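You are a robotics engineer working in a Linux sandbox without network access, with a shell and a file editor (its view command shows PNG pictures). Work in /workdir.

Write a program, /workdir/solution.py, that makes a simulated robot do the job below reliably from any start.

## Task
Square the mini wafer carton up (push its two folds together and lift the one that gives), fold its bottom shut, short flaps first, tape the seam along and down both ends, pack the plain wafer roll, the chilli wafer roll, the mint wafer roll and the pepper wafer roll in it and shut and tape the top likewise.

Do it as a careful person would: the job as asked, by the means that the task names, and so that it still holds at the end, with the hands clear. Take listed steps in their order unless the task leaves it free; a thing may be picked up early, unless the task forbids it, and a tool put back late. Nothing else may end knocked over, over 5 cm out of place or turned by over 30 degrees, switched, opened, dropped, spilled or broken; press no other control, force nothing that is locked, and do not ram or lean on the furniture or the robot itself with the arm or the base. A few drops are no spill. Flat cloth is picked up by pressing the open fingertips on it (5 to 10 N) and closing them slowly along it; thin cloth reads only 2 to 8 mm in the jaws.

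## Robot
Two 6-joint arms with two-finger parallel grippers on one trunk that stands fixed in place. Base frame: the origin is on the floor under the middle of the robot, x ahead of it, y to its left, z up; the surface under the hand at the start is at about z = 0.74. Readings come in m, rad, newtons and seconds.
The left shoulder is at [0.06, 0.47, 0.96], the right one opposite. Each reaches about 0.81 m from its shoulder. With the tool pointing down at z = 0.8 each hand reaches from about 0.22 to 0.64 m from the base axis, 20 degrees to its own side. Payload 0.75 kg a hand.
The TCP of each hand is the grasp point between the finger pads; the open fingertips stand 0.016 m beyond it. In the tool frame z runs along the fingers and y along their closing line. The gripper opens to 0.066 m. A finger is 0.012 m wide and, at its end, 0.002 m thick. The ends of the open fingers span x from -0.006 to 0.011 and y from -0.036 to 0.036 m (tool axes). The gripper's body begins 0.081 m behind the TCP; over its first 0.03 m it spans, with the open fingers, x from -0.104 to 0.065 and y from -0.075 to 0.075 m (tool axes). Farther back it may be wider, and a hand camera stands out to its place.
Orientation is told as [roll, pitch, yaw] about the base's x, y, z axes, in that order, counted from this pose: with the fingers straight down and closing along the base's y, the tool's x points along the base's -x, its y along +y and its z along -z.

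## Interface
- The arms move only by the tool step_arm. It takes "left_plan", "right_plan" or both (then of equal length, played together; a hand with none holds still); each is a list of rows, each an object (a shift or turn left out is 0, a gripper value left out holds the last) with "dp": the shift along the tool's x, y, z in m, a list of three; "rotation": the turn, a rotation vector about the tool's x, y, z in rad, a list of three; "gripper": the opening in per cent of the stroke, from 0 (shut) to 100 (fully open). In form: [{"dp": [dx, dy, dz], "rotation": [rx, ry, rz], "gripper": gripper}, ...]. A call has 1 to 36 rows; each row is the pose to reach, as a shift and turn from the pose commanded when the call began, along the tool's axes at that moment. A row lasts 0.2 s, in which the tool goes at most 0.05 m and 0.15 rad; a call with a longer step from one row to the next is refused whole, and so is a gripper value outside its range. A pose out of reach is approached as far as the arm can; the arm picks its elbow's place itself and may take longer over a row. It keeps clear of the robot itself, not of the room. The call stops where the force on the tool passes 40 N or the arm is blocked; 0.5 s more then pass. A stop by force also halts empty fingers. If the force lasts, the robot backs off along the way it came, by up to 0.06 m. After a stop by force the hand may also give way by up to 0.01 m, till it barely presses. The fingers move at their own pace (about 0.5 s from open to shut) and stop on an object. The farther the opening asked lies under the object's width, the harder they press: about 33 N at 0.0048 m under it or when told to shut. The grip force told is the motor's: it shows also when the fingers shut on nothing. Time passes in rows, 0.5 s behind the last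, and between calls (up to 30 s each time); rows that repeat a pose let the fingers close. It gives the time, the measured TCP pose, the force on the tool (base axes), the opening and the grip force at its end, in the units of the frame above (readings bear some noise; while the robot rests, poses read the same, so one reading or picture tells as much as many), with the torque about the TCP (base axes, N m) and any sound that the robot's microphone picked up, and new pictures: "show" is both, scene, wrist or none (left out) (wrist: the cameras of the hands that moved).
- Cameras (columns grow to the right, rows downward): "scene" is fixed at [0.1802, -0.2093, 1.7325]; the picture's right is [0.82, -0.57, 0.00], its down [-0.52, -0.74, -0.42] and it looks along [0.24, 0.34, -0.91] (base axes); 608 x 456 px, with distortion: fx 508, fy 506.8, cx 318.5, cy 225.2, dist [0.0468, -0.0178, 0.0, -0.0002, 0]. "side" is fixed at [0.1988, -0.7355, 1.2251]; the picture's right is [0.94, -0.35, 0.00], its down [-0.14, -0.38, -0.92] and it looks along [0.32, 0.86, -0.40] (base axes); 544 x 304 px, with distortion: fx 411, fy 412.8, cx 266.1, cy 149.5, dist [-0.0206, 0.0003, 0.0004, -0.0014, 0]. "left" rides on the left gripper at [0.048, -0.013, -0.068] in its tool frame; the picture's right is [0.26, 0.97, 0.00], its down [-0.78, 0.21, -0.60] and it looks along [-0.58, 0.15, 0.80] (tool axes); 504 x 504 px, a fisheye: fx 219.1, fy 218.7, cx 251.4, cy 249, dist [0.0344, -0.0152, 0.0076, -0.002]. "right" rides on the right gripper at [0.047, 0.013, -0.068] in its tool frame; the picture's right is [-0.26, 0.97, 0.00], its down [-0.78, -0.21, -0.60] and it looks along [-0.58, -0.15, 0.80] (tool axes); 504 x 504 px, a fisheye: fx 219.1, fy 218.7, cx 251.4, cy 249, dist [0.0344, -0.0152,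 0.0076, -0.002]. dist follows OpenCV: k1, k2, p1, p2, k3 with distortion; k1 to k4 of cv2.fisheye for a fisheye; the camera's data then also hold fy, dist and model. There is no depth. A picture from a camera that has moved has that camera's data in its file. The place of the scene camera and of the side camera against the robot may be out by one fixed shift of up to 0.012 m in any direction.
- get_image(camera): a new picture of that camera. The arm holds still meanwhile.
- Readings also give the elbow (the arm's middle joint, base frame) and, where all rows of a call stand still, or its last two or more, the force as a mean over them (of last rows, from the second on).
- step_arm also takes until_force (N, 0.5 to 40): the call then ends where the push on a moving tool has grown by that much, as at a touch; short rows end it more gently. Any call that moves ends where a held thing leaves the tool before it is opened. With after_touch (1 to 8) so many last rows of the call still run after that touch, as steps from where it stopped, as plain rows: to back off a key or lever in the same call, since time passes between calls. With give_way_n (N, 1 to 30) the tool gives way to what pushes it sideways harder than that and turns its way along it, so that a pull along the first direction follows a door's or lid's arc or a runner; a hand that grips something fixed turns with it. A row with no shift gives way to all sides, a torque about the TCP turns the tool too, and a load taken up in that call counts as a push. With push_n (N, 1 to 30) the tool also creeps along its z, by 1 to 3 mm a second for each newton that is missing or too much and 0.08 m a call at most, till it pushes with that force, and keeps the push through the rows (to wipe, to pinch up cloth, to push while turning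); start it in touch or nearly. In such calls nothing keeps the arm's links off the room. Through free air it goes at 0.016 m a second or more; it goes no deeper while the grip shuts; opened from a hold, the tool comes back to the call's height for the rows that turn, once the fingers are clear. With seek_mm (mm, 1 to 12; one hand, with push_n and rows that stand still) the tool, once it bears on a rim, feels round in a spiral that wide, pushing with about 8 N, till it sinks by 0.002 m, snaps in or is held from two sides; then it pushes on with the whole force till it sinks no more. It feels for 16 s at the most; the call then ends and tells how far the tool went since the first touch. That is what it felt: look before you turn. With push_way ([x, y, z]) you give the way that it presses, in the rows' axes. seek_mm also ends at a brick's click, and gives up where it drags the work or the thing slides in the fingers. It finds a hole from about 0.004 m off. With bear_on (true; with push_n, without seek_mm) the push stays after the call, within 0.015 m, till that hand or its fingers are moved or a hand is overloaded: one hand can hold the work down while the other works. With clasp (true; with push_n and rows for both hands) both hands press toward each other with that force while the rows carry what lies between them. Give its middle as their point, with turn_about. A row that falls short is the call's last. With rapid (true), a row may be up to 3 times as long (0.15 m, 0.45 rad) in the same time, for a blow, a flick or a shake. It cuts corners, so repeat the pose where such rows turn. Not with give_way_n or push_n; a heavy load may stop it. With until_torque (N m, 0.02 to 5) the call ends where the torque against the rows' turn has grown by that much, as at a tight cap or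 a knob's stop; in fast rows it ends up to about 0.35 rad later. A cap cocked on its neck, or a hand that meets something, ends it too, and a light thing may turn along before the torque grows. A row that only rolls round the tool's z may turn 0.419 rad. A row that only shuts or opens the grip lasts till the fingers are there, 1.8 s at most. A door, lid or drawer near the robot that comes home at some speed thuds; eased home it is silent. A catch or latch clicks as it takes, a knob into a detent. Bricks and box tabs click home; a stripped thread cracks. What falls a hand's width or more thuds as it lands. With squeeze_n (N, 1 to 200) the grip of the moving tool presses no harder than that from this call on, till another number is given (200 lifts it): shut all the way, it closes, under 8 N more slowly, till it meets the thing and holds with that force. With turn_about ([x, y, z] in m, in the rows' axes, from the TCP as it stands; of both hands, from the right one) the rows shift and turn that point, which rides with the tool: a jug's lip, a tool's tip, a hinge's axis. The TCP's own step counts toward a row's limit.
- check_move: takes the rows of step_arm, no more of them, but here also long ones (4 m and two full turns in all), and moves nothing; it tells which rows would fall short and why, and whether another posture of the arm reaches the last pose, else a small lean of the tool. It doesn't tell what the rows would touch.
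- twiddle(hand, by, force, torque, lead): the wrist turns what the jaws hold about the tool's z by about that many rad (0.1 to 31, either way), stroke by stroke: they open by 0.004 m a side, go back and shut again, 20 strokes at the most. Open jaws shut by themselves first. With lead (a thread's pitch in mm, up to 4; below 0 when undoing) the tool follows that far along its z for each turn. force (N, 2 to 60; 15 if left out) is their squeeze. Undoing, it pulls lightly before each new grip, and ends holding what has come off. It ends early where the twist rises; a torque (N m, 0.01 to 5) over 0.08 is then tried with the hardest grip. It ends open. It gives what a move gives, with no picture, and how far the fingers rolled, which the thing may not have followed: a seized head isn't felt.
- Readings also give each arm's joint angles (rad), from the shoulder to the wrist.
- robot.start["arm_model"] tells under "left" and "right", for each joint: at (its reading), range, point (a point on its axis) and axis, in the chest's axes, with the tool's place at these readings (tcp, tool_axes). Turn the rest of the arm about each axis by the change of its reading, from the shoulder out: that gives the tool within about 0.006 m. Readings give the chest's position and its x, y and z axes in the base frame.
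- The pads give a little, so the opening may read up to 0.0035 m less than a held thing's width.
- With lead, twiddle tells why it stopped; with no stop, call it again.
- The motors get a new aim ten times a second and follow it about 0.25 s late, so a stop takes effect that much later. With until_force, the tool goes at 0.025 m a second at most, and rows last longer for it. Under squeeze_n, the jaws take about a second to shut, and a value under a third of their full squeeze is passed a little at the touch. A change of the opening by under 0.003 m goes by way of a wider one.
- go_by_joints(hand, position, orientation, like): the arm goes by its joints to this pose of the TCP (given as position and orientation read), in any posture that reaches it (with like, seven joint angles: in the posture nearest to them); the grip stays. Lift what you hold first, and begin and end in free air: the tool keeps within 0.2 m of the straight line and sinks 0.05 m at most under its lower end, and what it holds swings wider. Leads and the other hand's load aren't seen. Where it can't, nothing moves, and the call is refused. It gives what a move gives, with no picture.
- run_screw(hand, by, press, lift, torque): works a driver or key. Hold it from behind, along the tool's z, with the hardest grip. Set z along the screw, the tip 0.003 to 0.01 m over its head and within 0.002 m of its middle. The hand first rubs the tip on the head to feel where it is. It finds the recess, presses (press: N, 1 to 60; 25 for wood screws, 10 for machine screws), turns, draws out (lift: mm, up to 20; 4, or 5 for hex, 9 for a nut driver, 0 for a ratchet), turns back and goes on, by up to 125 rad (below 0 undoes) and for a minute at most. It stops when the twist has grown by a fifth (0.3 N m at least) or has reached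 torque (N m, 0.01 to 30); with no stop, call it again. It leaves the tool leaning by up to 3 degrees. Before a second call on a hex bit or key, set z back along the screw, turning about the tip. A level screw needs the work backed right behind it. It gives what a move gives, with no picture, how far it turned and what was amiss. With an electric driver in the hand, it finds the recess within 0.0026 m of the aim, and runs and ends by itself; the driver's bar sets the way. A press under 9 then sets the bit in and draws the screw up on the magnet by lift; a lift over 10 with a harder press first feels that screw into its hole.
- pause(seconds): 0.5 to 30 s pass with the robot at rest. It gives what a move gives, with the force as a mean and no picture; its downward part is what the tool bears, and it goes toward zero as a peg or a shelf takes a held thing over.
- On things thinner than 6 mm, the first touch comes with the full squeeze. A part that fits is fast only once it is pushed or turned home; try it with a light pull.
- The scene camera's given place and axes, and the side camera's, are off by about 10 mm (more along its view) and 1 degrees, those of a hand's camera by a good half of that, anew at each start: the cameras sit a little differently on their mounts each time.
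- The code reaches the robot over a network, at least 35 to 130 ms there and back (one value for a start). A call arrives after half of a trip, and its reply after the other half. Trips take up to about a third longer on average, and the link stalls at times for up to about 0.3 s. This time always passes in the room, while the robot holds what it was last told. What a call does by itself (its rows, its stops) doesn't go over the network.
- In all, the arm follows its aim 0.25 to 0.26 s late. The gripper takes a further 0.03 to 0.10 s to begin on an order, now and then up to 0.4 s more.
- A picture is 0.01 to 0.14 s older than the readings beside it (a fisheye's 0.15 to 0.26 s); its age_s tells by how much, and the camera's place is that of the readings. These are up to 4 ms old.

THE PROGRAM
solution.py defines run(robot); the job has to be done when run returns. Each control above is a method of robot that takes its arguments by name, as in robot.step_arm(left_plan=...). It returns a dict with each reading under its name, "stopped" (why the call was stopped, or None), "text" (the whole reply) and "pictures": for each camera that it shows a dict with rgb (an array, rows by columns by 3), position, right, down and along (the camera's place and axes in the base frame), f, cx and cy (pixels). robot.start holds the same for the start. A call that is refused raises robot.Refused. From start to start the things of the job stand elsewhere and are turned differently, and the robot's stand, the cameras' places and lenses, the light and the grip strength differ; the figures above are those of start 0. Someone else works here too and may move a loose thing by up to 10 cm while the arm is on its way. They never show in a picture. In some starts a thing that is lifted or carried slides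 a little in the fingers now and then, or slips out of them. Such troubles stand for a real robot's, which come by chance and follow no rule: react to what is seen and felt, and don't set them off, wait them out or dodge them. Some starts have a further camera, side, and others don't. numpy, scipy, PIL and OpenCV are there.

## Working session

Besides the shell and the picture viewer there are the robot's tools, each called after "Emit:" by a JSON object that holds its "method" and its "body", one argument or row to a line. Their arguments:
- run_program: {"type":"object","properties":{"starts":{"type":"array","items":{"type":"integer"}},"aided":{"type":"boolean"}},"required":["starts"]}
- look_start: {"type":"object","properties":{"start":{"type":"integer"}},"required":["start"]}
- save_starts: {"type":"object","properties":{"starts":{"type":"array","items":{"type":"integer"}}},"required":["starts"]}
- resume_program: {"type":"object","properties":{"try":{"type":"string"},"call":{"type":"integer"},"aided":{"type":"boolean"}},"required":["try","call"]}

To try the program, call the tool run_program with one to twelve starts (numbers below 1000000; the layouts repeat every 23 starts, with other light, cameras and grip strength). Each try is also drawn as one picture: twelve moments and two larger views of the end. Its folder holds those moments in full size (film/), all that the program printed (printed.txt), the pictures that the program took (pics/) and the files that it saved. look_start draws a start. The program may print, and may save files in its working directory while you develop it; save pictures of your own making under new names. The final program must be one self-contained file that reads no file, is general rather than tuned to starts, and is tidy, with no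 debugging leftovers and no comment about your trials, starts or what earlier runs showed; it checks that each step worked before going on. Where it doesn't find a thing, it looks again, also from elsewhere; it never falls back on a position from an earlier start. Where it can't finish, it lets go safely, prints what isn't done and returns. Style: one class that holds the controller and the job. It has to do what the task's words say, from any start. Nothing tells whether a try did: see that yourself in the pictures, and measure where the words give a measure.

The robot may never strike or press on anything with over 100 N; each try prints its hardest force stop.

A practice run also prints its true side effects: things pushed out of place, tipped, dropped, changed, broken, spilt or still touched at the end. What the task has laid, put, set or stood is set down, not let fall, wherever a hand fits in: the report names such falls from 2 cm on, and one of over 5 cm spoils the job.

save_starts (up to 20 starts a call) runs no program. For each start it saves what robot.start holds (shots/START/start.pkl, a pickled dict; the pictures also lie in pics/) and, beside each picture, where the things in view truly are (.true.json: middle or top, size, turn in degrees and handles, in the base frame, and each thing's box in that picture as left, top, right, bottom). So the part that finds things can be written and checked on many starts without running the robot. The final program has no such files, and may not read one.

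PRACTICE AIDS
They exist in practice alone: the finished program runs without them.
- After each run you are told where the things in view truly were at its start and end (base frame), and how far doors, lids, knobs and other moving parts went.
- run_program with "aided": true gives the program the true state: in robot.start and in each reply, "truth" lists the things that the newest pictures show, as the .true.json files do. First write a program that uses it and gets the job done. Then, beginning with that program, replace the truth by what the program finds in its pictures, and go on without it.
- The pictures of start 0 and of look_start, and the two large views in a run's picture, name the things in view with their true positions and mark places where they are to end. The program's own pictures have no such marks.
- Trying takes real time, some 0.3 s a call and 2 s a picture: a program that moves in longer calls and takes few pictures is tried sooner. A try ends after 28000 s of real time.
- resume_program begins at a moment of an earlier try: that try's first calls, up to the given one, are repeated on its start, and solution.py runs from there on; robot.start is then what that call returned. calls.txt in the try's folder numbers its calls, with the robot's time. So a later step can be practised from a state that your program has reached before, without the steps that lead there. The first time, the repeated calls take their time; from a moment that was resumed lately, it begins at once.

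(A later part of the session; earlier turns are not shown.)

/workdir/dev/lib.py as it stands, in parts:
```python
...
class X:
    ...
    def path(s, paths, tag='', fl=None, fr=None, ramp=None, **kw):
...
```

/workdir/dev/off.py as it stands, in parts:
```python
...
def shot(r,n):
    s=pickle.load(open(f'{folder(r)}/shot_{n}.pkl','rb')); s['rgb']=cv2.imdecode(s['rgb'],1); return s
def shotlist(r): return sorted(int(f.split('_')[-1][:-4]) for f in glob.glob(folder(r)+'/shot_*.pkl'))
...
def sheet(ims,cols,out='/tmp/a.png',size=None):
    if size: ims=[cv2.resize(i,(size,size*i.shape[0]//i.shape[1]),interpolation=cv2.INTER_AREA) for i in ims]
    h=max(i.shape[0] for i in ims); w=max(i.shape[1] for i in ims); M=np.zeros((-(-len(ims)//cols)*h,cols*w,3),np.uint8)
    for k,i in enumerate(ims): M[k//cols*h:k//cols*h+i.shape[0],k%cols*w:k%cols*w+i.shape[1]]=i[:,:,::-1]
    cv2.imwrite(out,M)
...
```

Emit:
{"method": "run_program", "body": {
  "starts": [3,0,5,6],
  "aided": true
}}

```text
start 3: the program ran to its end; ended at 835 s after 390 calls; force stops 0; side effects: none; picture: runs/090_start3/film.png
truly, at the start (base frame, m): mini wafer carton middle [0.481, 0.055, 0.742], turned -95.0 degrees; plain wafer roll middle [0.289, 0.295, 0.765], turned -76.0 degrees; mini wafer carton inside top [0.447, 0.059, 0.816], turned -95.0 degrees; chilli wafer roll middle [0.374, 0.261, 0.765], turned -87.0 degrees; mint wafer roll middle [0.463, 0.295, 0.765], turned -96.0 degrees; pepper wafer roll middle [0.549, 0.288, 0.765], turned -95.0 degrees; mini wafer carton back bottom flap middle [0.391, -0.082, 0.751], turned to 0.0 degrees (shut 90.0, open 0.0); mini wafer carton front bottom flap middle [0.404, 0.062, 0.742], turned to 0.0 degrees (shut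 90.0, open 0.0); mini wafer carton left bottom flap middle [0.412, 0.109, 0.748], turned to 0.0 degrees (shut 90.0, open 0.0); mini wafer carton right bottom flap middle [0.391, -0.13, 0.744], turned to -0.0 degrees (shut 90.0, open 0.0); mini wafer carton back wall middle [0.468, -0.089, 0.751], turned to 178.0 degrees (shut 90.0, open 0.0); mini wafer carton left wall middle [0.485, 0.103, 0.748], turned to 2.0 degrees (shut 90.0, open 0.0); mini wafer carton right wall middle [0.464, -0.136, 0.744], turned to 2.0 degrees (shut 90.0, open 0.0); mini wafer carton back top flap middle [0.545, -0.096, 0.751], turned to 0.0 degrees (shut 90.0, open 0.0); mini wafer carton front top flap middle [0.558, 0.049, 0.742], turned to 0.0 degrees (shut 90.0, open 0.0); mini wafer carton left top flap middle [0.559, 0.096, 0.748], turned to 0.0 degrees (shut 90.0, open 0.0)
truly, at the end (base frame, m): mini wafer carton middle [0.451, -0.034, 0.782], turned -89.0 degrees; plain wafer roll middle [0.376, 0.057, 0.772], turned -177.0 degrees; mini wafer carton inside top [0.377, -0.035, 0.748], turned -89.0 degrees; chilli wafer roll middle [0.384, -0.13, 0.772], turned -177.0 degrees; mint wafer roll middle [0.377, -0.004, 0.769], turned -178.0 degrees; pepper wafer roll middle [0.38, -0.062, 0.769], turned -178.0 degrees; red tape gun middle [0.442, -0.39, 0.769], turned -2.0 degrees; mini wafer carton right wall middle [0.379, -0.159, 0.782], turned to 88.6 degrees (shut 90.0, open 0.0); mini wafer carton right top flap middle [0.378, -0.122, 0.819], turned to 90.0 degrees (shut 90.0, open 0.0); mini wafer carton right bottom flap middle [0.378, -0.122, 0.745], turned to 89.7 degrees (shut 90.0, open 0.0); mini wafer carton left wall middle [0.374, 0.085, 0.782], turned to 88.6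 degrees (shut 90.0, open 0.0); mini wafer carton back top flap middle [0.339, -0.039, 0.823], turned to 90.0 degrees (shut 90.0, open 0.0); mini wafer carton left top flap middle [0.376, 0.048, 0.819], turned to 90.0 degrees (shut 90.0, open 0.0)
truly, parts that move: mini wafer carton back bottom flap turns from 90 (shut) to 0 (open) degrees: 0 at the start, 0 to 90.3 on the way, 90 at the end; mini wafer carton front bottom flap turns from 90 (shut) to 0 (open) degrees: 0 at the start, 0 to 90.3 on the way, 90 at the end; mini wafer carton left bottom flap turns from 90 (shut) to 0 (open) degrees: 0 at the start, 0 to 107 on the way, 89.7 at the end; mini wafer carton right bottom flap turns from 90 (shut) to 0 (open) degrees: -0 at the start, -0 to 106.4 on the way, 89.7 at the end; mini wafer carton back wall turns from 90 (shut) to 0 (open) degrees: 178 at the start, 45 to 178 on the way, 91.4 at the end; mini wafer carton left wall turns from 90 (shut) to 0 (open) degrees: 2 at the start, 2 to 135 on the way, 88.6 at the end; mini wafer carton right wall turns from 90 (shut) to 0 (open) degrees: 2 at the start, 2 to 135 on the way, 88.6 at the end; mini wafer carton back top flap turns from 90 (shut) to 0 (open) degrees: 0 at the start, -2.3 to 90.3 on the way, 90 at the end
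The carton is packed and taped.

start 0: the program ran to its end; ended at 526 s after 277 calls; force stops 0; side effects: none; picture: runs/090_start0/film.png
truly, at the start (base frame, m): plain wafer roll middle [0.23, 0.271, 0.765], turned -89.0 degrees; mini wafer carton inside top [0.435, 0.072, 0.816], turned -104.0 degrees; chilli wafer roll middle [0.305, 0.28, 0.765], turned -93.0 degrees; mint wafer roll middle [0.423, 0.352, 0.765], turned -86.0 degrees; pepper wafer roll middle [0.518, 0.318, 0.765], turned -118.0 degrees; mini wafer carton back bottom flap middle [0.358, -0.058, 0.751], turned to 0.0 degrees (shut 90.0, open 0.0); mini wafer carton front bottom flap middle [0.393, 0.083, 0.742], turned to 0.0 degrees (shut 90.0, open 0.0); mini wafer carton right bottom flap middle [0.35, -0.105, 0.744], turned to -0.0 degrees (shut 90.0, open 0.0); mini wafer carton left bottom flap middle [0.409, 0.128, 0.748], turned to 0.0 degrees (shut 90.0, open 0.0); mini wafer carton back wall middle [0.433, -0.077, 0.751], turned to 178.0 degrees (shut 90.0, open 0.0); mini wafer carton right wall middle [0.421, -0.123, 0.744], turned to 2.0 degrees (shut 90.0, open 0.0); mini wafer carton left wall middle [0.48, 0.11, 0.748], turned to 2.0 degrees (shut 90.0, open 0.0); mini wafer carton back top flap middle [0.508, -0.096, 0.751], turned to 0.0 degrees (shut 90.0, open 0.0); mini wafer carton right top flap middle [0.492, -0.141, 0.744], turned to -0.0 degrees (shut 90.0, open 0.0); mini wafer carton front top flap middle [0.544, 0.044, 0.742], turned to 0.0 degrees (shut 90.0, open 0.0); mini wafer carton left top flap middle [0.552, 0.092, 0.748], turned to 0.0 degrees (shut 90.0, open 0.0)
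truly, at the end (base frame, m): mini wafer carton middle [0.342, -0.156, 0.854], turned -35.0 degrees; plain wafer roll middle [0.23, 0.271, 0.765], turned -89.0 degrees; mini wafer carton inside top [0.384, -0.095, 0.889], turned -35.0 degrees; chilli wafer roll middle [0.305, 0.28, 0.765], turned -93.0 degrees; mint wafer roll middle [0.423, 0.352, 0.765], turned -86.0 degrees; pepper wafer roll middle [0.518, 0.318, 0.765], turned -118.0 degrees; red tape gun middle [0.415, -0.442, 0.767], turned 152.0 degrees; mini wafer carton front bottom flap middle [0.363, -0.126, 0.895], turned to 90.2 degrees (shut 90.0, open 0.0); mini wafer carton right bottom flap middle [0.456, -0.144, 0.891], turned to 89.9 degrees (shut 90.0, open 0.0); mini wafer carton right wall middle [0.486, -0.166, 0.854], turned to 88.3 degrees (shut 90.0, open 0.0); mini wafer carton front top flap middle [0.342, -0.155, 0.776], turned to 1.5 degrees (shut 90.0, open 0.0); mini wafer carton back bottom flap middle [0.409, -0.067, 0.894], turned to 90.3 degrees (shut 90.0, open 0.0); mini wafer carton left bottom flap middle [0.316, -0.049, 0.891], turned to 89.9 degrees (shut 90.0, open 0.0); mini wafer carton right top flap middle [0.486, -0.166, 0.78], turned to -0.0 degrees (shut 90.0, open 0.0); mini wafer carton left wall middle [0.286, -0.027, 0.854], turned to 88.3 degrees (shut 90.0, open 0.0); mini wafer carton back wall middle [0.43, -0.037, 0.854], turned to 91.7 degrees (shut 90.0, open 0.0)
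truly, parts that move: mini wafer carton back bottom flap turns from 90 (shut) to 0 (open) degrees: 0 at the start, 0 to 90.3 on the way, 90.3 at the end; mini wafer carton front bottom flap turns from 90 (shut) to 0 (open) degrees: 0 at the start, 0 to 90.3 on the way, 90.2 at the end; mini wafer carton right bottom flap turns from 90 (shut) to 0 (open) degrees: -0 at the start, -0 to 106.4 on the way, 89.9 at the end; mini wafer carton left bottom flap turns from 90 (shut) to 0 (open) degrees: 0 at the start, 0 to 106.7 on the way, 89.9 at the end; mini wafer carton back wall turns from 90 (shut) to 0 (open) degrees: 178 at the start, 45 to 178 on the way, 91.7 at the end; mini wafer carton right wall turns from 90 (shut) to 0 (open) degrees: 2 at the start, 2 to 135 on the way, 88.3 at the end; mini wafer carton left wall turns from 90 (shut) to 0 (open) degrees: 2 at the start, 2 to 135 on the way, 88.3 at the end; mini wafer carton back top flap turns from 90 (shut) to 0 (open) degrees: 0 at the start, -1.4 to 3.3 on the way, 0.1 at the end
#164 travel |r 305,-417,1038 e=0,0,0 F=-1,-1,-1 g=0/26 heard: thud STOP stopped in row 16 (right hand): the held thing left the tool; the comm
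Trouble while trying to tape the bottom: stopped in row 16 (right hand): the held thing left the tool; the commanded pose is now the measured one.
Trouble while trying to tape the bottom: the tape gun is nowhere to be seen.
Trouble while trying to tape the bottom: the tape gun is nowhere to be seen.
Trouble while trying to tape the bottom: the tape gun is nowhere to be seen.
Trouble while trying to tape the bottom: the tape gun is nowhere to be seen.
Trouble while trying to tape the bottom: the tape gun is nowhere to be seen.
Not done: tape the bottom, turn the carton over, pack the plain roll, pack the chilli roll, pack the mint roll, pack the pepper roll, fold the short top flaps, fold the long top flaps, tape the top.

start 5: the program ran to its end; ended at 1605 s after 738 calls; force stops 0; side effects: none; picture: runs/090_start5/film.png
truly, at the start (base frame, m): mini wafer carton middle [0.28, 0.056, 0.742], turned -79.0 degrees; plain wafer roll middle [0.25, 0.296, 0.765], turned -82.0 degrees; mini wafer carton inside top [0.246, 0.049, 0.816], turned -79.0 degrees; chilli wafer roll middle [0.336, 0.269, 0.765], turned -85.0 degrees; mint wafer roll middle [0.425, 0.275, 0.765], turned -80.0 degrees; pepper wafer roll middle [0.524, 0.305, 0.765], turned -82.0 degrees; mini wafer carton left wall middle [0.27, 0.102, 0.748], turned to 2.0 degrees (shut 90.0, open 0.0); mini wafer carton left top flap middle [0.343, 0.117, 0.748], turned to 0.0 degrees (shut 90.0, open 0.0); mini wafer carton front top flap middle [0.356, 0.071, 0.742], turned to 0.0 degrees (shut 90.0, open 0.0); mini wafer carton left bottom flap middle [0.198, 0.088, 0.748], turned to 0.0 degrees (shut 90.0, open 0.0); mini wafer carton front bottom flap middle [0.204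, 0.04, 0.742], turned to 0.0 degrees (shut 90.0, open 0.0); mini wafer carton back wall middle [0.308, -0.087, 0.751], turned to 178.0 degrees (shut 90.0, open 0.0); mini wafer carton back top flap middle [0.385, -0.071, 0.751], turned to 0.0 degrees (shut 90.0, open 0.0); mini wafer carton back bottom flap middle [0.232, -0.102, 0.751], turned to 0.0 degrees (shut 90.0, open 0.0)
truly, at the end (base frame, m): mini wafer carton middle [0.452, -0.03, 0.782], turned -89.0 degrees; plain wafer roll middle [0.375, 0.056, 0.772], turned -175.0 degrees; mini wafer carton inside top [0.378, -0.031, 0.748], turned -89.0 degrees; chilli wafer roll middle [0.376, -0.128, 0.772], turned -178.0 degrees; mint wafer roll middle [0.386, 0.004, 0.769], turned -178.0 degrees; pepper wafer roll middle [0.39, -0.048, 0.769], turned -178.0 degrees; red tape gun middle [0.392, -0.379, 0.769], turned 5.0 degrees; mini wafer carton right wall middle [0.379, -0.155, 0.782], turned to 88.3 degrees (shut 90.0, open 0.0); mini wafer carton right top flap middle [0.378, -0.118, 0.819], turned to 89.9 degrees (shut 90.0, open 0.0); mini wafer carton left wall middle [0.376, 0.089, 0.782], turned to 88.3 degrees (shut 90.0, open 0.0); mini wafer carton back top flap middle [0.34, -0.035, 0.823], turned to 90.1 degrees (shut 90.0, open 0.0); mini wafer carton left top flap middle [0.378, 0.052, 0.819], turned to 89.9 degrees (shut 90.0, open 0.0)
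truly, parts that move: mini wafer carton left wall turns from 90 (shut) to 0 (open) degrees: 2 at the start, 2 to 135 on the way, 88.3 at the end; mini wafer carton left top flap turns from 90 (shut) to 0 (open) degrees: 0 at the start, 0 to 107.3 on the way, 89.9 at the end; mini wafer carton front top flap turns from 90 (shut) to 0 (open) degrees: 0 at the start, -0.4 to 90.3 on the way, 90.2 at the end; mini wafer carton left bottom flap turns from 90 (shut) to 0 (open) degrees: 0 at the start, 0 to 107 on the way, 89.7 at the end; mini wafer carton front bottom flap turns from 90 (shut) to 0 (open) degrees: 0 at the start, -1.5 to 90.3 on the way, 90 at the end; mini wafer carton back wall turns from 90 (shut) to 0 (open) degrees: 178 at the start, 45 to 178 on the way, 91.7 at the end; mini wafer carton back top flap turns from 90 (shut) to 0 (open) degrees: 0 at the start, -2.7 to 90.3 on the way, 90.1 at the end; mini wafer carton back bottom flap turns from 90 (shut) to 0 (open) degrees: 0 at the start, -1.5 to 90.3 on the way, 90 at the end
Trouble while trying to square the carton up: the fold does not give.
Trouble while trying to tape the top: the carton does not stay in its place.
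Trouble while trying to tape the top: the carton does not stay in its place.
Trouble while trying to tape the top: the carton does not stay in its place.
The carton is packed and taped.

start 6: the program ran to its end; ended at 1433 s after 598 calls; force stops 0; side effects: none; picture: runs/090_start6/film.png
truly, at the start (base frame, m): mini wafer carton middle [0.478, 0.049, 0.742], turned -107.0 degrees; plain wafer roll middle [0.341, 0.245, 0.765], turned -95.0 degrees; mini wafer carton inside top [0.445, 0.059, 0.816], turned -107.0 degrees; chilli wafer roll middle [0.451, 0.276, 0.765], turned -87.0 degrees; mint wafer roll middle [0.522, 0.27, 0.765], turned -89.0 degrees; pepper wafer roll middle [0.626, 0.236, 0.765], turned -108.0 degrees; mini wafer carton back bottom flap middle [0.361, -0.066, 0.751], turned to 0.0 degrees (shut 90.0, open 0.0); mini wafer carton back wall middle [0.435, -0.089, 0.751], turned to 178.0 degrees (shut 90.0, open 0.0); mini wafer carton front bottom flap middle [0.404, 0.072, 0.742], turned to 0.0 degrees (shut 90.0, open 0.0); mini wafer carton left bottom flap middle [0.422, 0.116, 0.748], turned to 0.0 degrees (shut 90.0, open 0.0); mini wafer carton back top flap middle [0.509, -0.112, 0.751], turned to 0.0 degrees (shut 90.0, open 0.0); mini wafer carton left wall middle [0.492, 0.095, 0.748], turned to 2.0 degrees (shut 90.0, open 0.0); mini wafer carton front top flap middle [0.552, 0.026, 0.742], turned to 0.0 degrees (shut 90.0, open 0.0); mini wafer carton left top flap middle [0.563, 0.073, 0.748], turned to 0.0 degrees (shut 90.0, open 0.0); red tape gun middle [0.484, -0.376, 0.769], turned 10.0 degrees
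truly, at the end (base frame, m): mini wafer carton middle [0.306, -0.039, 0.854], turned -88.0 degrees; plain wafer roll middle [0.341, 0.245, 0.765], turned -95.0 degrees; mini wafer carton inside top [0.38, -0.037, 0.889], turned -88.0 degrees; chilli wafer roll middle [0.451, 0.276, 0.765], turned -87.0 degrees; mint wafer roll middle [0.522, 0.27, 0.765], turned -89.0 degrees; pepper wafer roll middle [0.626, 0.236, 0.765], turned -108.0 degrees; mini wafer carton right wall middle [0.385, -0.16, 0.854], turned to 88.7 degrees (shut 90.0, open 0.0); mini wafer carton right bottom flap middle [0.385, -0.123, 0.891], turned to 89.9 degrees (shut 90.0, open 0.0); red tape gun middle [0.5, -0.394, 0.769], turned -2.0 degrees; mini wafer carton right top flap middle [0.385, -0.16, 0.78], turned to -0.0 degrees (shut 90.0, open 0.0); mini wafer carton left wall middle [0.376, 0.084, 0.854], turned to 88.7 degrees (shut 90.0, open 0.0); mini wafer carton left bottom flap middle [0.377, 0.047, 0.891], turned to 89.9 degrees (shut 90.0, open 0.0); mini wafer carton front bottom flap middle [0.343, -0.038, 0.895], turned to 90.2 degrees (shut 90.0, open 0.0); mini wafer carton back bottom flap middle [0.418, -0.038, 0.895], turned to 90.2 degrees (shut 90.0, open 0.0); mini wafer carton left top flap middle [0.376, 0.084, 0.78], turned to -0.0 degrees (shut 90.0, open 0.0)
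truly, parts that move: mini wafer carton back bottom flap turns from 90 (shut) to 0 (open) degrees: 0 at the start, 0 to 90.3 on the way, 90.2 at the end; mini wafer carton back wall turns from 90 (shut) to 0 (open) degrees: 178 at the start, 45 to 178 on the way, 91.3 at the end; mini wafer carton front bottom flap turns from 90 (shut) to 0 (open) degrees: 0 at the start, 0 to 90.3 on the way, 90.2 at the end; mini wafer carton left bottom flap turns from 90 (shut) to 0 (open) degrees: 0 at the start, 0 to 107 on the way, 89.9 at the end; mini wafer carton back top flap turns from 90 (shut) to 0 (open) degrees: 0 at the start, -3 to 2.9 on the way, -0.4 at the end; mini wafer carton left wall turns from 90 (shut) to 0 (open) degrees: 2 at the start, 2 to 135 on the way, 88.7 at the end; mini wafer carton front top flap turns from 90 (shut) to 0 (open) degrees: 0 at the start, -1.6 to 4.4 on the way, 1.3 at the end; mini wafer carton left top flap turns from 90 (shut) to 0 (open) degrees: 0 at the start, 0 to 0 on the way, -0 at the end
Not done: tape the bottom, turn the carton over, pack the plain roll, pack the chilli roll, pack the mint roll, pack the pepper roll, fold the short top flaps, fold the long top flaps, tape the top.
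```

View /workdir/runs/090_start3/film.png

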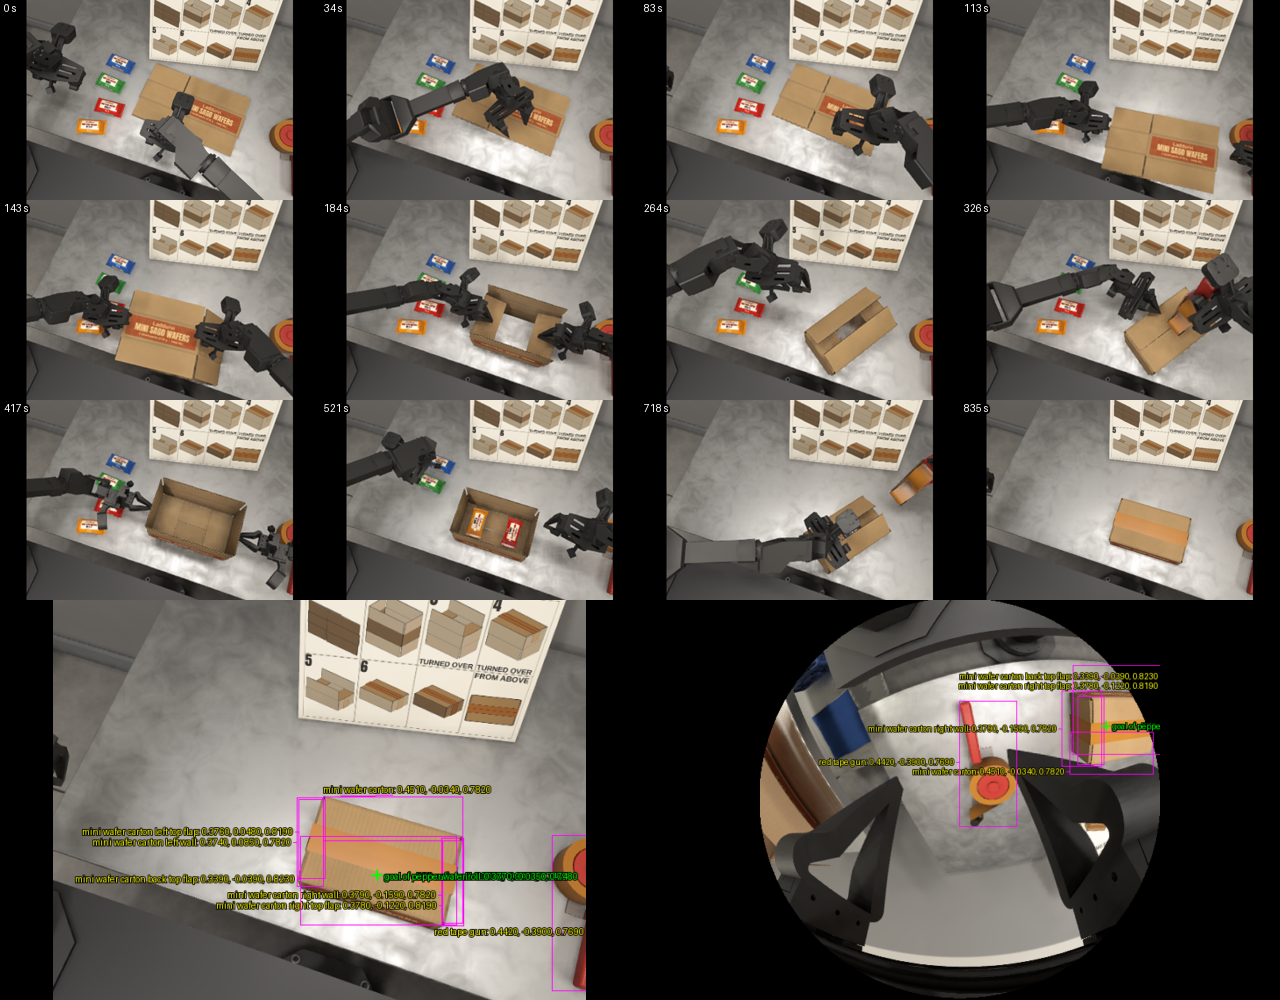

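```bash
cd /workdir; cut -c1-200 runs/090_start3/notes.txt | grep -v approach; echo; grep -v "approach\| box " runs/090_start6/notes.txt | cut -c1-200
```

```text
#38 box 476,-18 yaw 85 roll 0 sh 2 fl 0,0,0,0 fit 1.00 || wall 2 bot 0/0/0/-0 top 0/0/0/-0 c=475,-17,746
== find the things #38 t=96
#48 box 344,-93 yaw 96 roll 0 sh 2 fl 0,0,0,0 fit 0.98,0.18 || wall 2 bot ?/0/0/0 top ?/0/0/-0 c=344,-92,746 yaw -84 tilt 0
#57 spread 0.011
#69 box 337,-28 yaw 96 roll 0 sh 88 fl 0,0,0,0 fit 0.87,0.87,0.16 || wall 87 bot 0/0/0/0 top ?/0/0/-0 c=338,-26,816 yaw -84 tilt 0
#82 box 372,-49 yaw 90 roll 90 sh 88 fl 0,0,0,0 fit 0.78,0.22 || wall 87 bot 0/0/0/0 top ?/0/0/-0 c=370,-48,854 yaw -90 tilt 90
== square the carton up #82 t=174
#91 box 373,-50 yaw 89 roll 90 sh 89 fl 0,0,56,56 fit 0.83,0.70,0.71,0.59 || wall 89 bot 0/0/58/58 top ?/0/0/-0 c=372,-50,854 yaw -91 tilt 90
== fold the short bottom flaps #91 t=188
#105 shut left 0.002
#108 shut right 0.001
#113 box 377,-51 yaw 88 roll 90 sh 88 fl 53,51,87,87 fit 0.79,0.71 || wall 88 bot 53/52/88/88 top ?/0/0/-0 c=376,-50,854 yaw -92 tilt 90
== fold the long bottom flaps #113 t=242
#122 box 383,-94 yaw 145 roll 90 sh 89 fl 51,52,87,87 fit 0.81,0.17 || wall 89 bot 53/52/88/88 top 1/0/?/-0 c=382,-93,854 yaw -35 tilt 90
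#126 gun 0.001 0.957
#133 held 0.871 0.136 0.032 0.143 -49.546 1.024 179.165
#139 shut left 0.006
#140 held 0.867 0.137 0.033 0.143 -49.346 1.412 178.855
#146 held 0.821 0.137 0.032 0.142 -49.425 2.127 178.165
#159 rips 6 0.007 [1, 1, 0, 1, 3, 3, 0, 1, 1] 11 snap 1 (0.21860000000000002, -0.005, 33)
#170 box 383,-93 yaw 144 roll 90 sh 88 fl 90,90,90,90 fit 0.74,0.70 || wall 89 bot 90/90/90/90 top 1/0/?/-0 c=382,-92,854 yaw -35 tilt 90
#179 box 380,-37 yaw 92 roll 90 sh 89 fl 90,90,90,90 fit 0.84,0.17 || wall 89 bot 90/90/90/90 top ?/0/0/-0 c=379,-37,854 yaw -88 tilt 90
#182 bare [[]]
== tape the bottom #182 t=399
#185 bare [[], [[-5.0, 124.0, -132.0], [5.0, -124.0, -132.0]]]
#198 box 371,16 yaw 90 roll 90 sh 91 fl 90,90,90,90 fit 0.64,0.63,0.64,0.64 || wall 89 bot ?/90/90/90 top 1/0/0/-0 c=370,17,782 yaw -90 tilt 90
#201 bare [[[-0.0, 124.0, -25.0], [0.0, -124.0, -25.0]], []]
#204 box 371,17 yaw 90 roll 90 sh 91 fl 0,0,0,0 fit 0.63,0.64,0.64,0.65 || wall 89 bot ?/90/90/90 top 1/0/0/-0 c=370,17,782 yaw -90 tilt 90
== turn the carton over #204 t=436
#206 roll 0.289 0.295 103.392 -0.232 0.973 0
#209 berth 0.058 0.058
#215 box 371,16 yaw 90 roll 90 sh 91 fl 0,0,0,0 fit 0.31,0.31,0.31,0.31 || wall 89 bot 90/90/90/? top 1/0/0/-0 c=370,17,782 yaw -90 tilt 90
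#223 packed 0.069
#227 box 371,16 yaw 90 roll 90 sh 91 fl 0,0,0,0 fit 0.48,0.48,0.48,0.48 || wall 89 bot 90/90/?/90 top 0/0/0/-0 c=370,17,782 yaw -90 tilt 90
== pack the plain roll #227 t=482
#229 roll 0.374 0.261 93.731 -0.065 0.998 0
#232 berth -0.060 -0.060
#240 packed 0.068 -0.065
#242 box 371,16 yaw 90 roll 90 sh 91 fl 0,0,0,0 fit 0.57,0.58,0.57,0.58 || wall 89 bot 90/90/90/? top -0/0/0/-0 c=370,17,782 yaw -90 tilt 90
== pack the chilli roll #242 t=515
#244 roll 0.464 0.295 83.660 0.110 0.994 0
#247 berth 0.012 0.026
#255 packed 0.104 -0.063 0.029
#257 box 371,18 yaw 90 roll 90 sh 91 fl 0,0,0,0 fit 0.76 || wall 89 bot 90/90/?/90 top -0/0/0/-0 c=370,18,782 yaw -90 tilt 90
== pack the mint roll #257 t=548
#259 roll 0.549 0.287 84.920 0.089 0.996 -12
#262 berth -0.017 -0.026
#266 box 371,17 yaw 90 roll 90 sh 91 fl 0,0,0,0 fit 0.58,0.58,0.56,0.57 || wall 89 bot 90/90/?/90 top -0/0/0/-0 c=370,18,782 yaw -90 tilt 90
#274 packed 0.102 -0.097 0.036 -0.023
#276 box 371,16 yaw 90 roll 90 sh 91 fl 0,0,0,0 fit 0.58,0.58,0.58,0.58 || wall 89 bot 90/90/?/90 top -0/0/0/-0 c=370,18,782 yaw -90 tilt 90
== pack the pepper roll #276 t=583
#285 box 374,17 yaw 90 roll 90 sh 91 fl 0,0,56,0 fit 0.68,0.73,0.73,0.65 || wall 89 bot ?/90/90/90 top -0/0/58/57 c=372,18,782 yaw -90 tilt 90
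#294 box 374,17 yaw 90 roll 90 sh 91 fl 0,0,56,56 fit 0.64,0.75,0.83,0.75 || wall 89 bot 90/?/90/90 top -0/0/61/61 c=372,18,782 yaw -90 tilt 90
== fold the short top flaps #294 t=616
#308 shut left 0.001
#311 shut right 0.000
#316 box 376,16 yaw 90 roll 90 sh 91 fl 52,53,87,87 fit 0.92,0.81 || wall 89 bot 90/90/90/90 top 52/53/88/88 c=376,17,782 yaw -90 tilt 90
== fold the long top flaps #316 t=669
#325 box 384,-92 yaw 141 roll 90 sh 91 fl 52,52,87,87 fit 0.92,0.10 || wall 89 bot ?/90/?/90 top 52/52/88/88 c=383,-91,782 yaw -39 tilt 90
#329 gun 0.001 0.914
#336 held 0.876 0.136 0.032 0.140 -49.213 0.672 179.308
#342 shut left 0.006
#343 held 0.886 0.137 0.033 0.139 -48.955 1.279 178.789
#349 held 0.827 0.139 0.031 0.139 -48.516 0.901 178.208
#361 rips 6 0.007 [1, 1, 0, 1, 3, 4, 0, 1, 2] 13 snap 1 (0.2086, -0.02, 38)
#372 box 384,-91 yaw 141 roll 90 sh 91 fl 90,90,90,90 fit 0.78,0.77 || wall 89 bot ?/90/?/90 top 90/90/90/90 c=382,-90,782 yaw -39 tilt 90
#381 box 378,-37 yaw 91 roll 90 sh 91 fl 90,90,90,90 fit 0.86,0.12 || wall 89 bot ?/?/90/90 top 90/90/90/90 c=376,-37,782 yaw -89 tilt 90
#384 bare [[]]
== tape the top #384 t=824

== find the things #38 t=98
#57 spread 0.012
== square the carton up #82 t=180
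== fold the short bottom flaps #91 t=195
#105 shut left 0.003
#108 shut right 0.002
== fold the long bottom flaps #113 t=251
#126 gun 0.002 0.940
#133 held 0.887 0.141 0.030 0.139 -48.139 0.066 179.125
#139 shut left 0.005
#140 held 0.886 0.141 0.031 0.139 -48.183 0.482 178.843
#148 held 0.824 0.147 0.021 0.136 -47.343 -2.225 176.554
#162 rips 13 0.017 [1, 1, 0, 1, 3, 4, 0, 0, 0, 0, 0] 10 snap 1 (0.2086, -0.02, 38)
#185 bare [[[-4.0, 124.0, -18.0], [-4.0, 124.0, -48.0]]]
#188 bare [[[-4.0, 124.0, -18.0], [-4.0, 124.0, -48.0]]]
#191 bare [[[-4.0, 124.0, -18.0], [-4.0, 124.0, -48.0]]]
#204 gun 0.002 0.908
#211 held 0.885 0.144 0.030 0.136 -47.520 0.195 178.682
#217 shut left 0.006
#218 held 0.883 0.144 0.031 0.136 -47.553 0.436 178.500
#227 held 0.824 0.149 0.018 0.133 -46.702 -2.191 175.533
#244 rips 16 0.017 [1, 1, 0, 1, 0, 0, 0, 0, 0, 0, 0] 3 snap 0 (0.2286, 0.05, 25)
#267 bare [[[-4.0, 124.0, -18.0], [-4.0, 124.0, -48.0]]]
#270 bare [[[-4.0, 124.0, -18.0], [-4.0, 124.0, -48.0]]]
#273 bare [[[-4.0, 124.0, -18.0], [-4.0, 124.0, -48.0]]]
#286 gun 0.002 0.902
#293 held 0.884 0.143 0.030 0.137 -47.623 0.289 178.775
#299 shut left 0.006
#300 held 0.882 0.143 0.031 0.137 -47.758 0.626 178.523
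#308 held 0.830 0.148 0.021 0.134 -46.991 -1.379 175.697
#325 rips 13 0.017 [1, 1, 0, 1, 0, 0, 0, 0, 0, 0, 0] 3 snap 0 (0.2286, 0.05, 25)
#348 bare [[[-4.0, 124.0, -18.0], [-4.0, 124.0, -48.0]]]
#351 bare [[[-4.0, 124.0, -18.0], [-4.0, 124.0, -48.0]]]
#354 bare [[[-4.0, 124.0, -18.0], [-4.0, 124.0, -48.0]]]
#367 gun 0.002 0.864
#374 held 0.889 0.143 0.030 0.137 -47.661 0.368 178.824
#380 shut left 0.006
#381 held 0.887 0.143 0.031 0.137 -47.810 0.613 178.623
#389 held 0.823 0.148 0.021 0.135 -47.026 -1.533 176.153
#403 rips 13 0.017 [1, 1, 0, 1, 3, 3, 0, 0, 0, 0, 0] 9 snap 1 (0.2086, -0.02, 38)
#426 bare [[[-5.0, 124.0, -18.0], [-5.0, 124.0, -48.0]]]
#429 bare [[[-5.0, 124.0, -18.0], [-5.0, 124.0, -48.0]]]
#432 bare [[[-5.0, 124.0, -18.0], [-5.0, 124.0, -48.0]]]
#445 gun 0.002 0.899
#452 held 0.884 0.142 0.030 0.137 -47.766 0.050 179.306
#458 shut left 0.006
#459 held 0.884 0.142 0.031 0.137 -47.841 0.501 178.935
#467 held 0.832 0.147 0.021 0.135 -47.120 -1.752 176.387
#481 rips 13 0.017 [1, 1, 0, 1, 3, 4, 0, 0, 0, 0, 0] 10 snap 1 (0.2086, -0.02, 38)
#504 bare [[[-6.0, 123.0, -18.0], [-6.0, 123.0, -48.0]]]
#507 bare [[[-6.0, 123.0, -18.0], [-6.0, 123.0, -48.0]]]
#510 bare [[[-6.0, 123.0, -18.0], [-6.0, 123.0, -48.0]]]
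#523 gun 0.002 0.899
#530 held 0.885 0.142 0.030 0.138 -47.871 0.223 178.981
#536 shut left 0.006
#537 held 0.887 0.142 0.031 0.137 -47.822 0.585 178.678
#546 held 0.824 0.149 0.018 0.134 -46.931 -2.740 175.606
#563 rips 16 0.017 [1, 1, 0, 1, 0, 0, 0, 0, 0, 0, 0] 3 snap 0 (0.2286, 0.05, 25)
#586 bare [[[-5.0, 123.0, -18.0], [-5.0, 123.0, -48.0]]]
#589 bare [[[-5.0, 123.0, -18.0], [-5.0, 123.0, -48.0]]]
#592 bare [[[-5.0, 123.0, -18.0], [-5.0, 123.0, -48.0]]]
== tape the bottom #592 t=1423
```

```bash
cd /workdir; sed -n '/long bottom/,$p' runs/090_start0/notes.txt | cut -c1-170 | head -16; grep -n "^#1[3-6][0-9] " runs/090_start0/moves.txt | cut -d: -f2- | cut -c1-150; echo; grep -v " box " runs/090_start5/notes.txt | cut -c1-130 | awk '!/approach/ || $3>0.011 || $4<0.55' | head -120
```

```text
== fold the long bottom flaps #113 t=253
#116 approach 0.001 0.868
#122 box 381,-95 yaw 145 roll 90 sh 88 fl 51,53,87,87 fit 0.86,0.16 || wall 88 bot 53/52/88/88 top 1/1/?/? c=388,-96,854 yaw -35 tilt 90
#126 gun 0.000 0.934
#133 held 0.761 0.136 0.031 0.143 -49.438 0.375 179.668
#136 approach 0.002 0.813
#139 shut left 0.004
#140 held 0.797 0.132 0.032 0.151 -51.073 0.502 179.304
#146 held 0.755 0.132 0.028 0.152 -51.454 -0.707 180.513
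#159 rips 6 0.012 [1, 1, 0, 1, 3, 3, 0, 0, 1, 1] 11 snap 1 (0.2086, -0.02, 38)
#176 box 381,-96 yaw 145 roll 90 sh 88 fl 90,90,90,90 fit 0.72,0.70 || wall 88 bot 90/90/90/90 top 2/0/?/-0 c=386,-96,854 yaw -35 tilt 90
#195 box 381,-97 yaw 145 roll 90 sh 88 fl 90,90,90,90 fit 0.70,0.67,0.69,0.71 || wall 88 bot 90/90/90/90 top 2/0/?/-0 c=386,-96,854 yaw -35 tilt 90
#214 box 381,-97 yaw 145 roll 90 sh 88 fl 90,90,90,90 fit 0.70,0.68,0.70,0.69 || wall 88 bot 90/90/90/90 top 2/0/?/-0 c=386,-96,854 yaw -35 tilt 90
#233 box 381,-96 yaw 145 roll 90 sh 88 fl 90,90,90,90 fit 0.70,0.67,0.69,0.69 || wall 88 bot 90/90/90/90 top 2/0/?/-0 c=386,-96,854 yaw -35 tilt 90
#252 box 381,-96 yaw 145 roll 90 sh 88 fl 90,90,90,90 fit 0.75 || wall 88 bot 90/90/90/90 top 2/0/?/-0 c=386,-96,854 yaw -35 tilt 90
#271 box 380,-96 yaw 145 roll 90 sh 88 fl 90,90,90,90 fit 0.73 || wall 88 bot 90/90/90/90 top 2/0/?/-0 c=386,-96,854 yaw -35 tilt 90
#130 take_gun |r 404,-342,902 e=-0,-1,-1 F=-4,-0,-4 g=22/17 
#131 take_gun |r 404,-342,903 e=-0,-1,-0 F=-3,-1,-5 g=22/33 
#132 take_gun |r 405,-343,982 e=1,-2,-1 F=1,-0,-6 g=22/33 
#134 travel |r 587,-214,1138 e=1,-1,-1 F=-3,-1,-5 g=22/33 
#135 travel |l 348,-72,991 e=-1,0,-1 F=-2,5,-1 g=59/0 
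#137 hold_seam |l 348,-70,937 e=-1,2,-3 F=1,-1,2 g=59/0 
#138 hold_seam |l 346,-71,901 e=-3,1,2 F=-1,2,19 g=34/4 
#139 hold_seam |l 345,-71,900 e=-4,1,2 F=-1,1,25 g=34/4 
#141 tape_seam |r 569,-206,1032 e=0,-0,-5 F=6,2,-3 g=22/32 
#142 tape_seam |r 554,-193,1032 e=-3,3,-5 F=8,0,-4 g=22/33 
#143 tape_seam |r 555,-194,1035 e=-2,3,-4 F=5,-2,-6 g=22/33 heard: rip
#144 tape_seam |r 555,-194,1068 e=-2,3,-4 F=2,-3,-7 g=22/33 heard: rip
#145 tape_seam |r 539,-184,1100 e=1,-0,-5 F=6,2,-2 g=22/33 
#147 tape_seam |r 536,-182,1087 e=-1,-0,-5 F=4,1,6 g=22/33 heard: rip
#148 tape_seam |r 428,-108,1096 e=-0,-2,-4 F=4,2,4 g=22/32 heard: rip, rip, rip
#149 hold_edge |l 331,-60,946 e=-1,1,-3 F=2,-5,-1 g=33/0 
#150 hold_edge |l 332,20,976 e=-0,1,-3 F=2,-5,-0 g=0/26 
#151 hold_edge |l 415,-48,917 e=0,-0,0 F=-4,3,1 g=0/26 
#152 hold_edge |l 412,-47,897 e=-2,0,-4 F=2,-1,20 g=0/26 
#153 tape_seam |r 251,19,1092 e=1,-1,-3 F=0,-5,2 g=22/32 heard: rip, rip, rip
#154 tape_seam |r 140,94,995 e=-2,-0,-2 F=1,-7,-4 g=22/33 
#155 tape_seam |r 159,82,995 e=2,-2,-2 F=-5,9,-4 g=22/33 
#156 tape_seam |r 162,79,994 e=0,-2,-2 F=-5,10,-4 g=22/33 heard: rip
#157 tape_seam |r 164,77,970 e=-2,-2,-1 F=-7,4,-1 g=22/33 heard: rip
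#158 tape_seam |r 145,93,1017 e=-0,1,-4 F=1,0,-6 g=22/33 
#159 tape_seam |r 143,94,1040 e=-2,1,-4 F=-1,0,-6 g=22/33 heard: snap
#160 tape_seam |r 198,56,1151 e=-1,1,-3 F=0,0,-6 g=22/32 
#161 tape_seam |l 415,3,978 e=-0,1,-3 F=5,-4,0 g=0/26 
#162 travel |l 300,421,1033 e=0,1,-1 F=3,-0,2 g=66/0 
#163 tape_seam |r 530,-178,1163 e=0,-1,-2 F=-6,-3,-9 g=22/33 
#164 travel |r 305,-417,1038 e=0,0,0 F=-1,-1,-1 g=0/26 heard: thud STOP stopped in row 16 (right hand): the held thing left the tool; the comm
#165 retreat |l 301,421,1075 e=2,-1,2 F=-2,0,-2 g=66/0 
#166 retreat |l 300,421,1086 e=1,-0,3 F=-1,0,-3 g=66/0 
#167 let_go |r 306,-417,1040 e=1,0,2 F=-0,-0,-2 g=0/26 
#168 retreat |r 306,-416,1082 e=2,1,4 F=-2,0,-2 g=0/25 
#169 retreat |r 306,-416,1093 e=1,1,5 F=-2,0,-2 g=0/26 

== find the things #38 t=97
#57 spread 0.002
#76 spread 0.008
#97 spread 0.012
== square the carton up #122 t=246
== fold the short bottom flaps #131 t=261
#145 shut left -0.002
#148 shut right -0.000
== fold the long bottom flaps #153 t=316
#166 gun 0.000 0.884
#173 held 0.796 0.132 0.030 0.153 -50.890 0.528 179.462
#179 shut left 0.001
#180 held 0.837 0.133 0.031 0.152 -50.596 0.497 179.251
#187 held 0.768 0.133 0.031 0.152 -50.632 0.917 179.152
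#201 rips 10 0.017 [1, 1, 0, 1, 3, 3, 0, 0, 0, 1, 0] 10 snap 1 (0.2086, -0.02, 38)
#224 bare [[[5.0, -123.0, -48.0]]]
#227 bare [[[5.0, -123.0, -48.0]]]
#230 bare [[[5.0, -123.0, -48.0]]]
#243 gun 0.000 0.870
#250 held 0.792 0.132 0.030 0.151 -50.742 0.604 179.126
#256 shut left 0.001
#257 held 0.840 0.132 0.032 0.151 -50.481 0.918 178.771
#264 held 0.766 0.134 0.031 0.151 -50.503 0.868 179.065
#278 rips 10 0.017 [1, 1, 0, 1, 3, 4, 0, 0, 0, 1, 0] 11 snap 1 (0.2086, -0.02, 38)
#301 bare [[]]
== tape the bottom #301 t=636
#304 bare [[], [[-5.0, 123.0, -132.0], [5.0, -123.0, -132.0]]]
#320 bare [[[-2.0, 124.0, -25.0], [2.0, -124.0, -25.0]], []]
== turn the carton over #323 t=673
#325 roll 0.253 0.294 97.765 -0.135 0.991 0
#328 berth 0.058 0.058
#330 approach 0.000 0.454
#342 packed 0.059
== pack the plain roll #346 t=717
#348 roll 0.340 0.266 93.991 -0.070 0.998 0
#351 berth -0.060 -0.060
#359 packed 0.062 0.006
== pack the chilli roll #363 t=755
#365 roll 0.430 0.270 100.081 -0.175 0.985 0
#368 berth 0.034 0.026
#376 packed 0.070 -0.017 0.029
== pack the mint roll #380 t=792
#382 roll 0.528 0.300 97.595 -0.132 0.991 -12
#385 berth 0.006 -0.026
#393 packed 0.070 -0.070 0.017 -0.027
== pack the pepper roll #397 t=830
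== fold the short top flaps #406 t=846
#420 shut left 0.002
#423 shut right 0.000
== fold the long top flaps #428 t=907
#441 gun 0.001 0.868
#448 held 0.798 0.129 0.031 0.153 -51.432 0.805 179.098
#454 shut left 0.001
#455 held 0.816 0.129 0.032 0.152 -51.480 0.306 179.186
#462 held 0.786 0.131 0.031 0.153 -51.020 0.986 178.941
#474 rips 10 0.007 [1, 1, 0, 1, 3, 3, 0, 1, 2] 12 snap 1 (0.2086, -0.02, 38)
#488 approach 0.010 0.487
#494 approach 0.010 0.492
#500 approach 0.010 0.485
#516 gun 0.001 0.873
#523 held 0.794 0.130 0.031 0.152 -50.975 0.728 179.180
#526 approach 0.002 0.440
#533 shut left 0.001
#534 held 0.804 0.131 0.032 0.150 -51.013 0.369 179.166
#540 held 0.785 0.133 0.030 0.152 -50.570 0.565 179.263
#554 rips 6 0.017 [1, 1, 0, 1, 3, 3, 0, 0, 0, 0, 2] 11 snap 1 (0.2086, -0.02, 38)
#568 approach 0.009 0.475
#574 approach 0.011 0.483
#580 approach 0.010 0.485
#596 gun 0.001 0.863
#603 held 0.782 0.131 0.031 0.152 -50.920 0.571 179.122
#606 approach 0.007 0.549
#609 shut left 0.001
#610 held 0.816 0.131 0.032 0.151 -50.983 0.215 179.149
#616 held 0.801 0.132 0.030 0.152 -50.616 0.230 179.350
#629 rips 6 0.012 [1, 1, 0, 1, 3, 3, 0, 0, 1, 2] 12 snap 1 (0.2086, -0.02, 38)
#643 approach 0.010 0.471
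#649 approach 0.010 0.482
#655 approach 0.010 0.484
#671 gun 0.001 0.871
#678 held 0.789 0.129 0.031 0.153 -51.387 0.855 179.143
#681 approach 0.008 0.414
#685 approach 0.010 0.516
#688 shut left 0.001
#689 held 0.808 0.129 0.032 0.152 -51.416 0.433 179.141
#695 held 0.799 0.131 0.030 0.154 -50.994 0.151 179.538
#709 rips 6 0.017 [2, 0, 1, 0, 3, 3, 0, 0, 0, 0, 2] 11 snap 1 (0.2086, -0.02, 38)
#723 approach 0.009 0.503
#732 bare [[]]
== tape the top #732 t=1594
```

View /workdir/runs/090_start0/film.png

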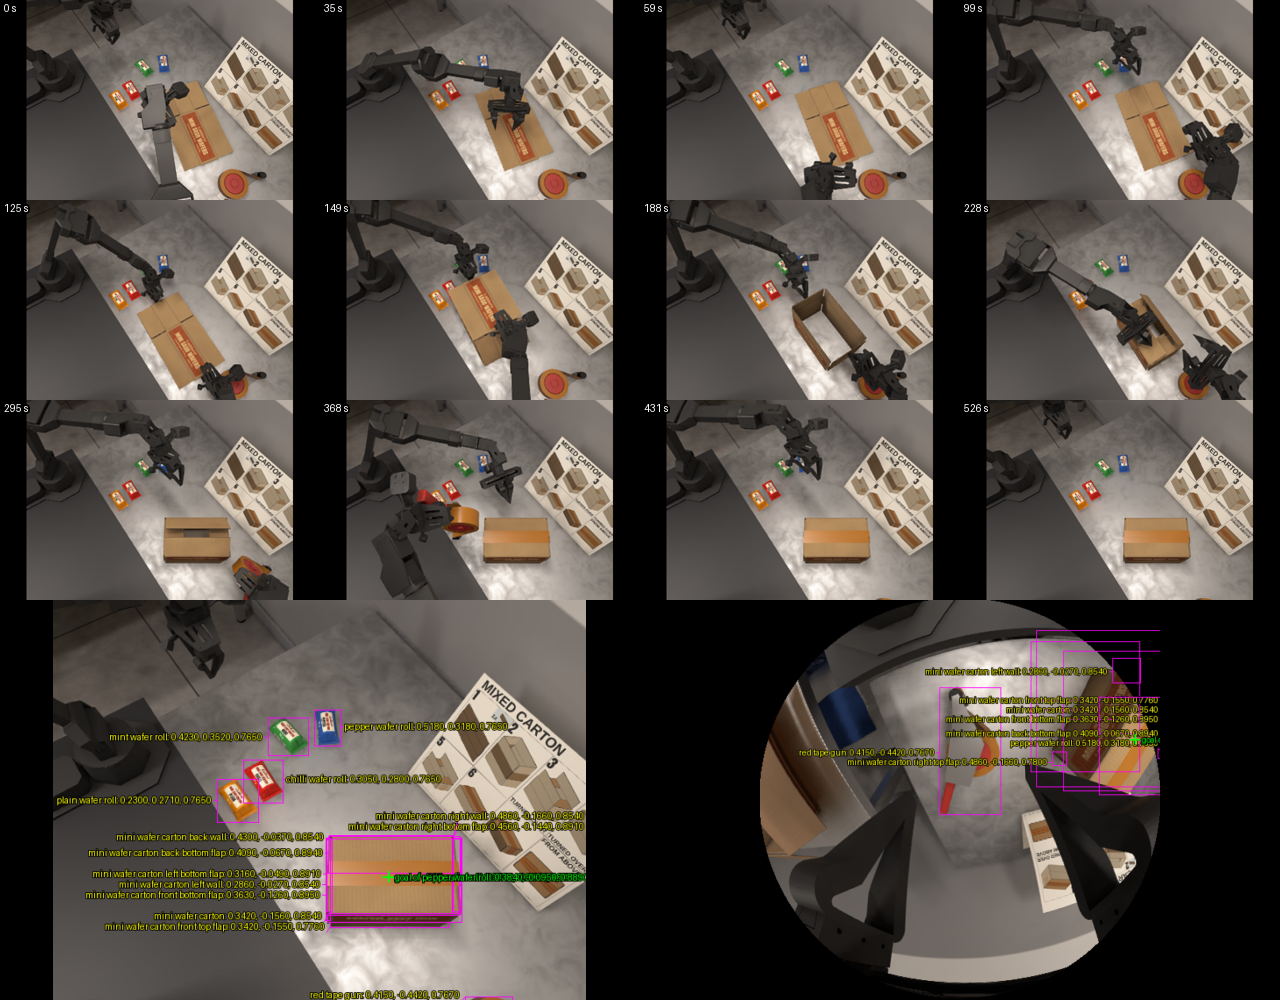

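```bash
cd /workdir; cat > /tmp/a.py <<'EOF'
import sys; sys.path.insert(0,'/workdir/dev')
from off import *
r='090_start0'; print([n for n in shotlist(r) if 120<n<200])
ns=[n for n in shotlist(r) if 176<n<192]
ims=[cv2.resize(shot(r,n)['rgb'][40:400,70:430],None,fx=1.4,fy=1.4,interpolation=cv2.INTER_CUBIC) for n in [124]+ns[:5]]
print(shot(r,ns[0])['T'].get('red tape gun'), shot(r,124)['T'].get('red tape gun'))
sheet(ims,3)
EOF
python /tmp/a.py
```

```text
[121, 122, 124, 126, 133, 136, 140, 146, 175, 176, 178, 180, 182, 184, 186, 194, 195, 197, 199]
{'name': 'red tape gun', 'centre': [0.415, -0.442, 0.767], 'size': [0.307, 0.125, 0.058], 'yaw': 152.0, 'tilt': 176, 'foot_top_z': [0.727, 0.808], 'handles': [[0.489, -0.502, 0.761]]} {'name': 'red tape gun', 'centre': [0.384, -0.327, 0.769], 'size': [0.307, 0.125, 0.058], 'yaw': 10.0, 'tilt': 0, 'foot_top_z': [0.74, 0.798], 'handles': [[0.295, -0.361, 0.769]]}
```

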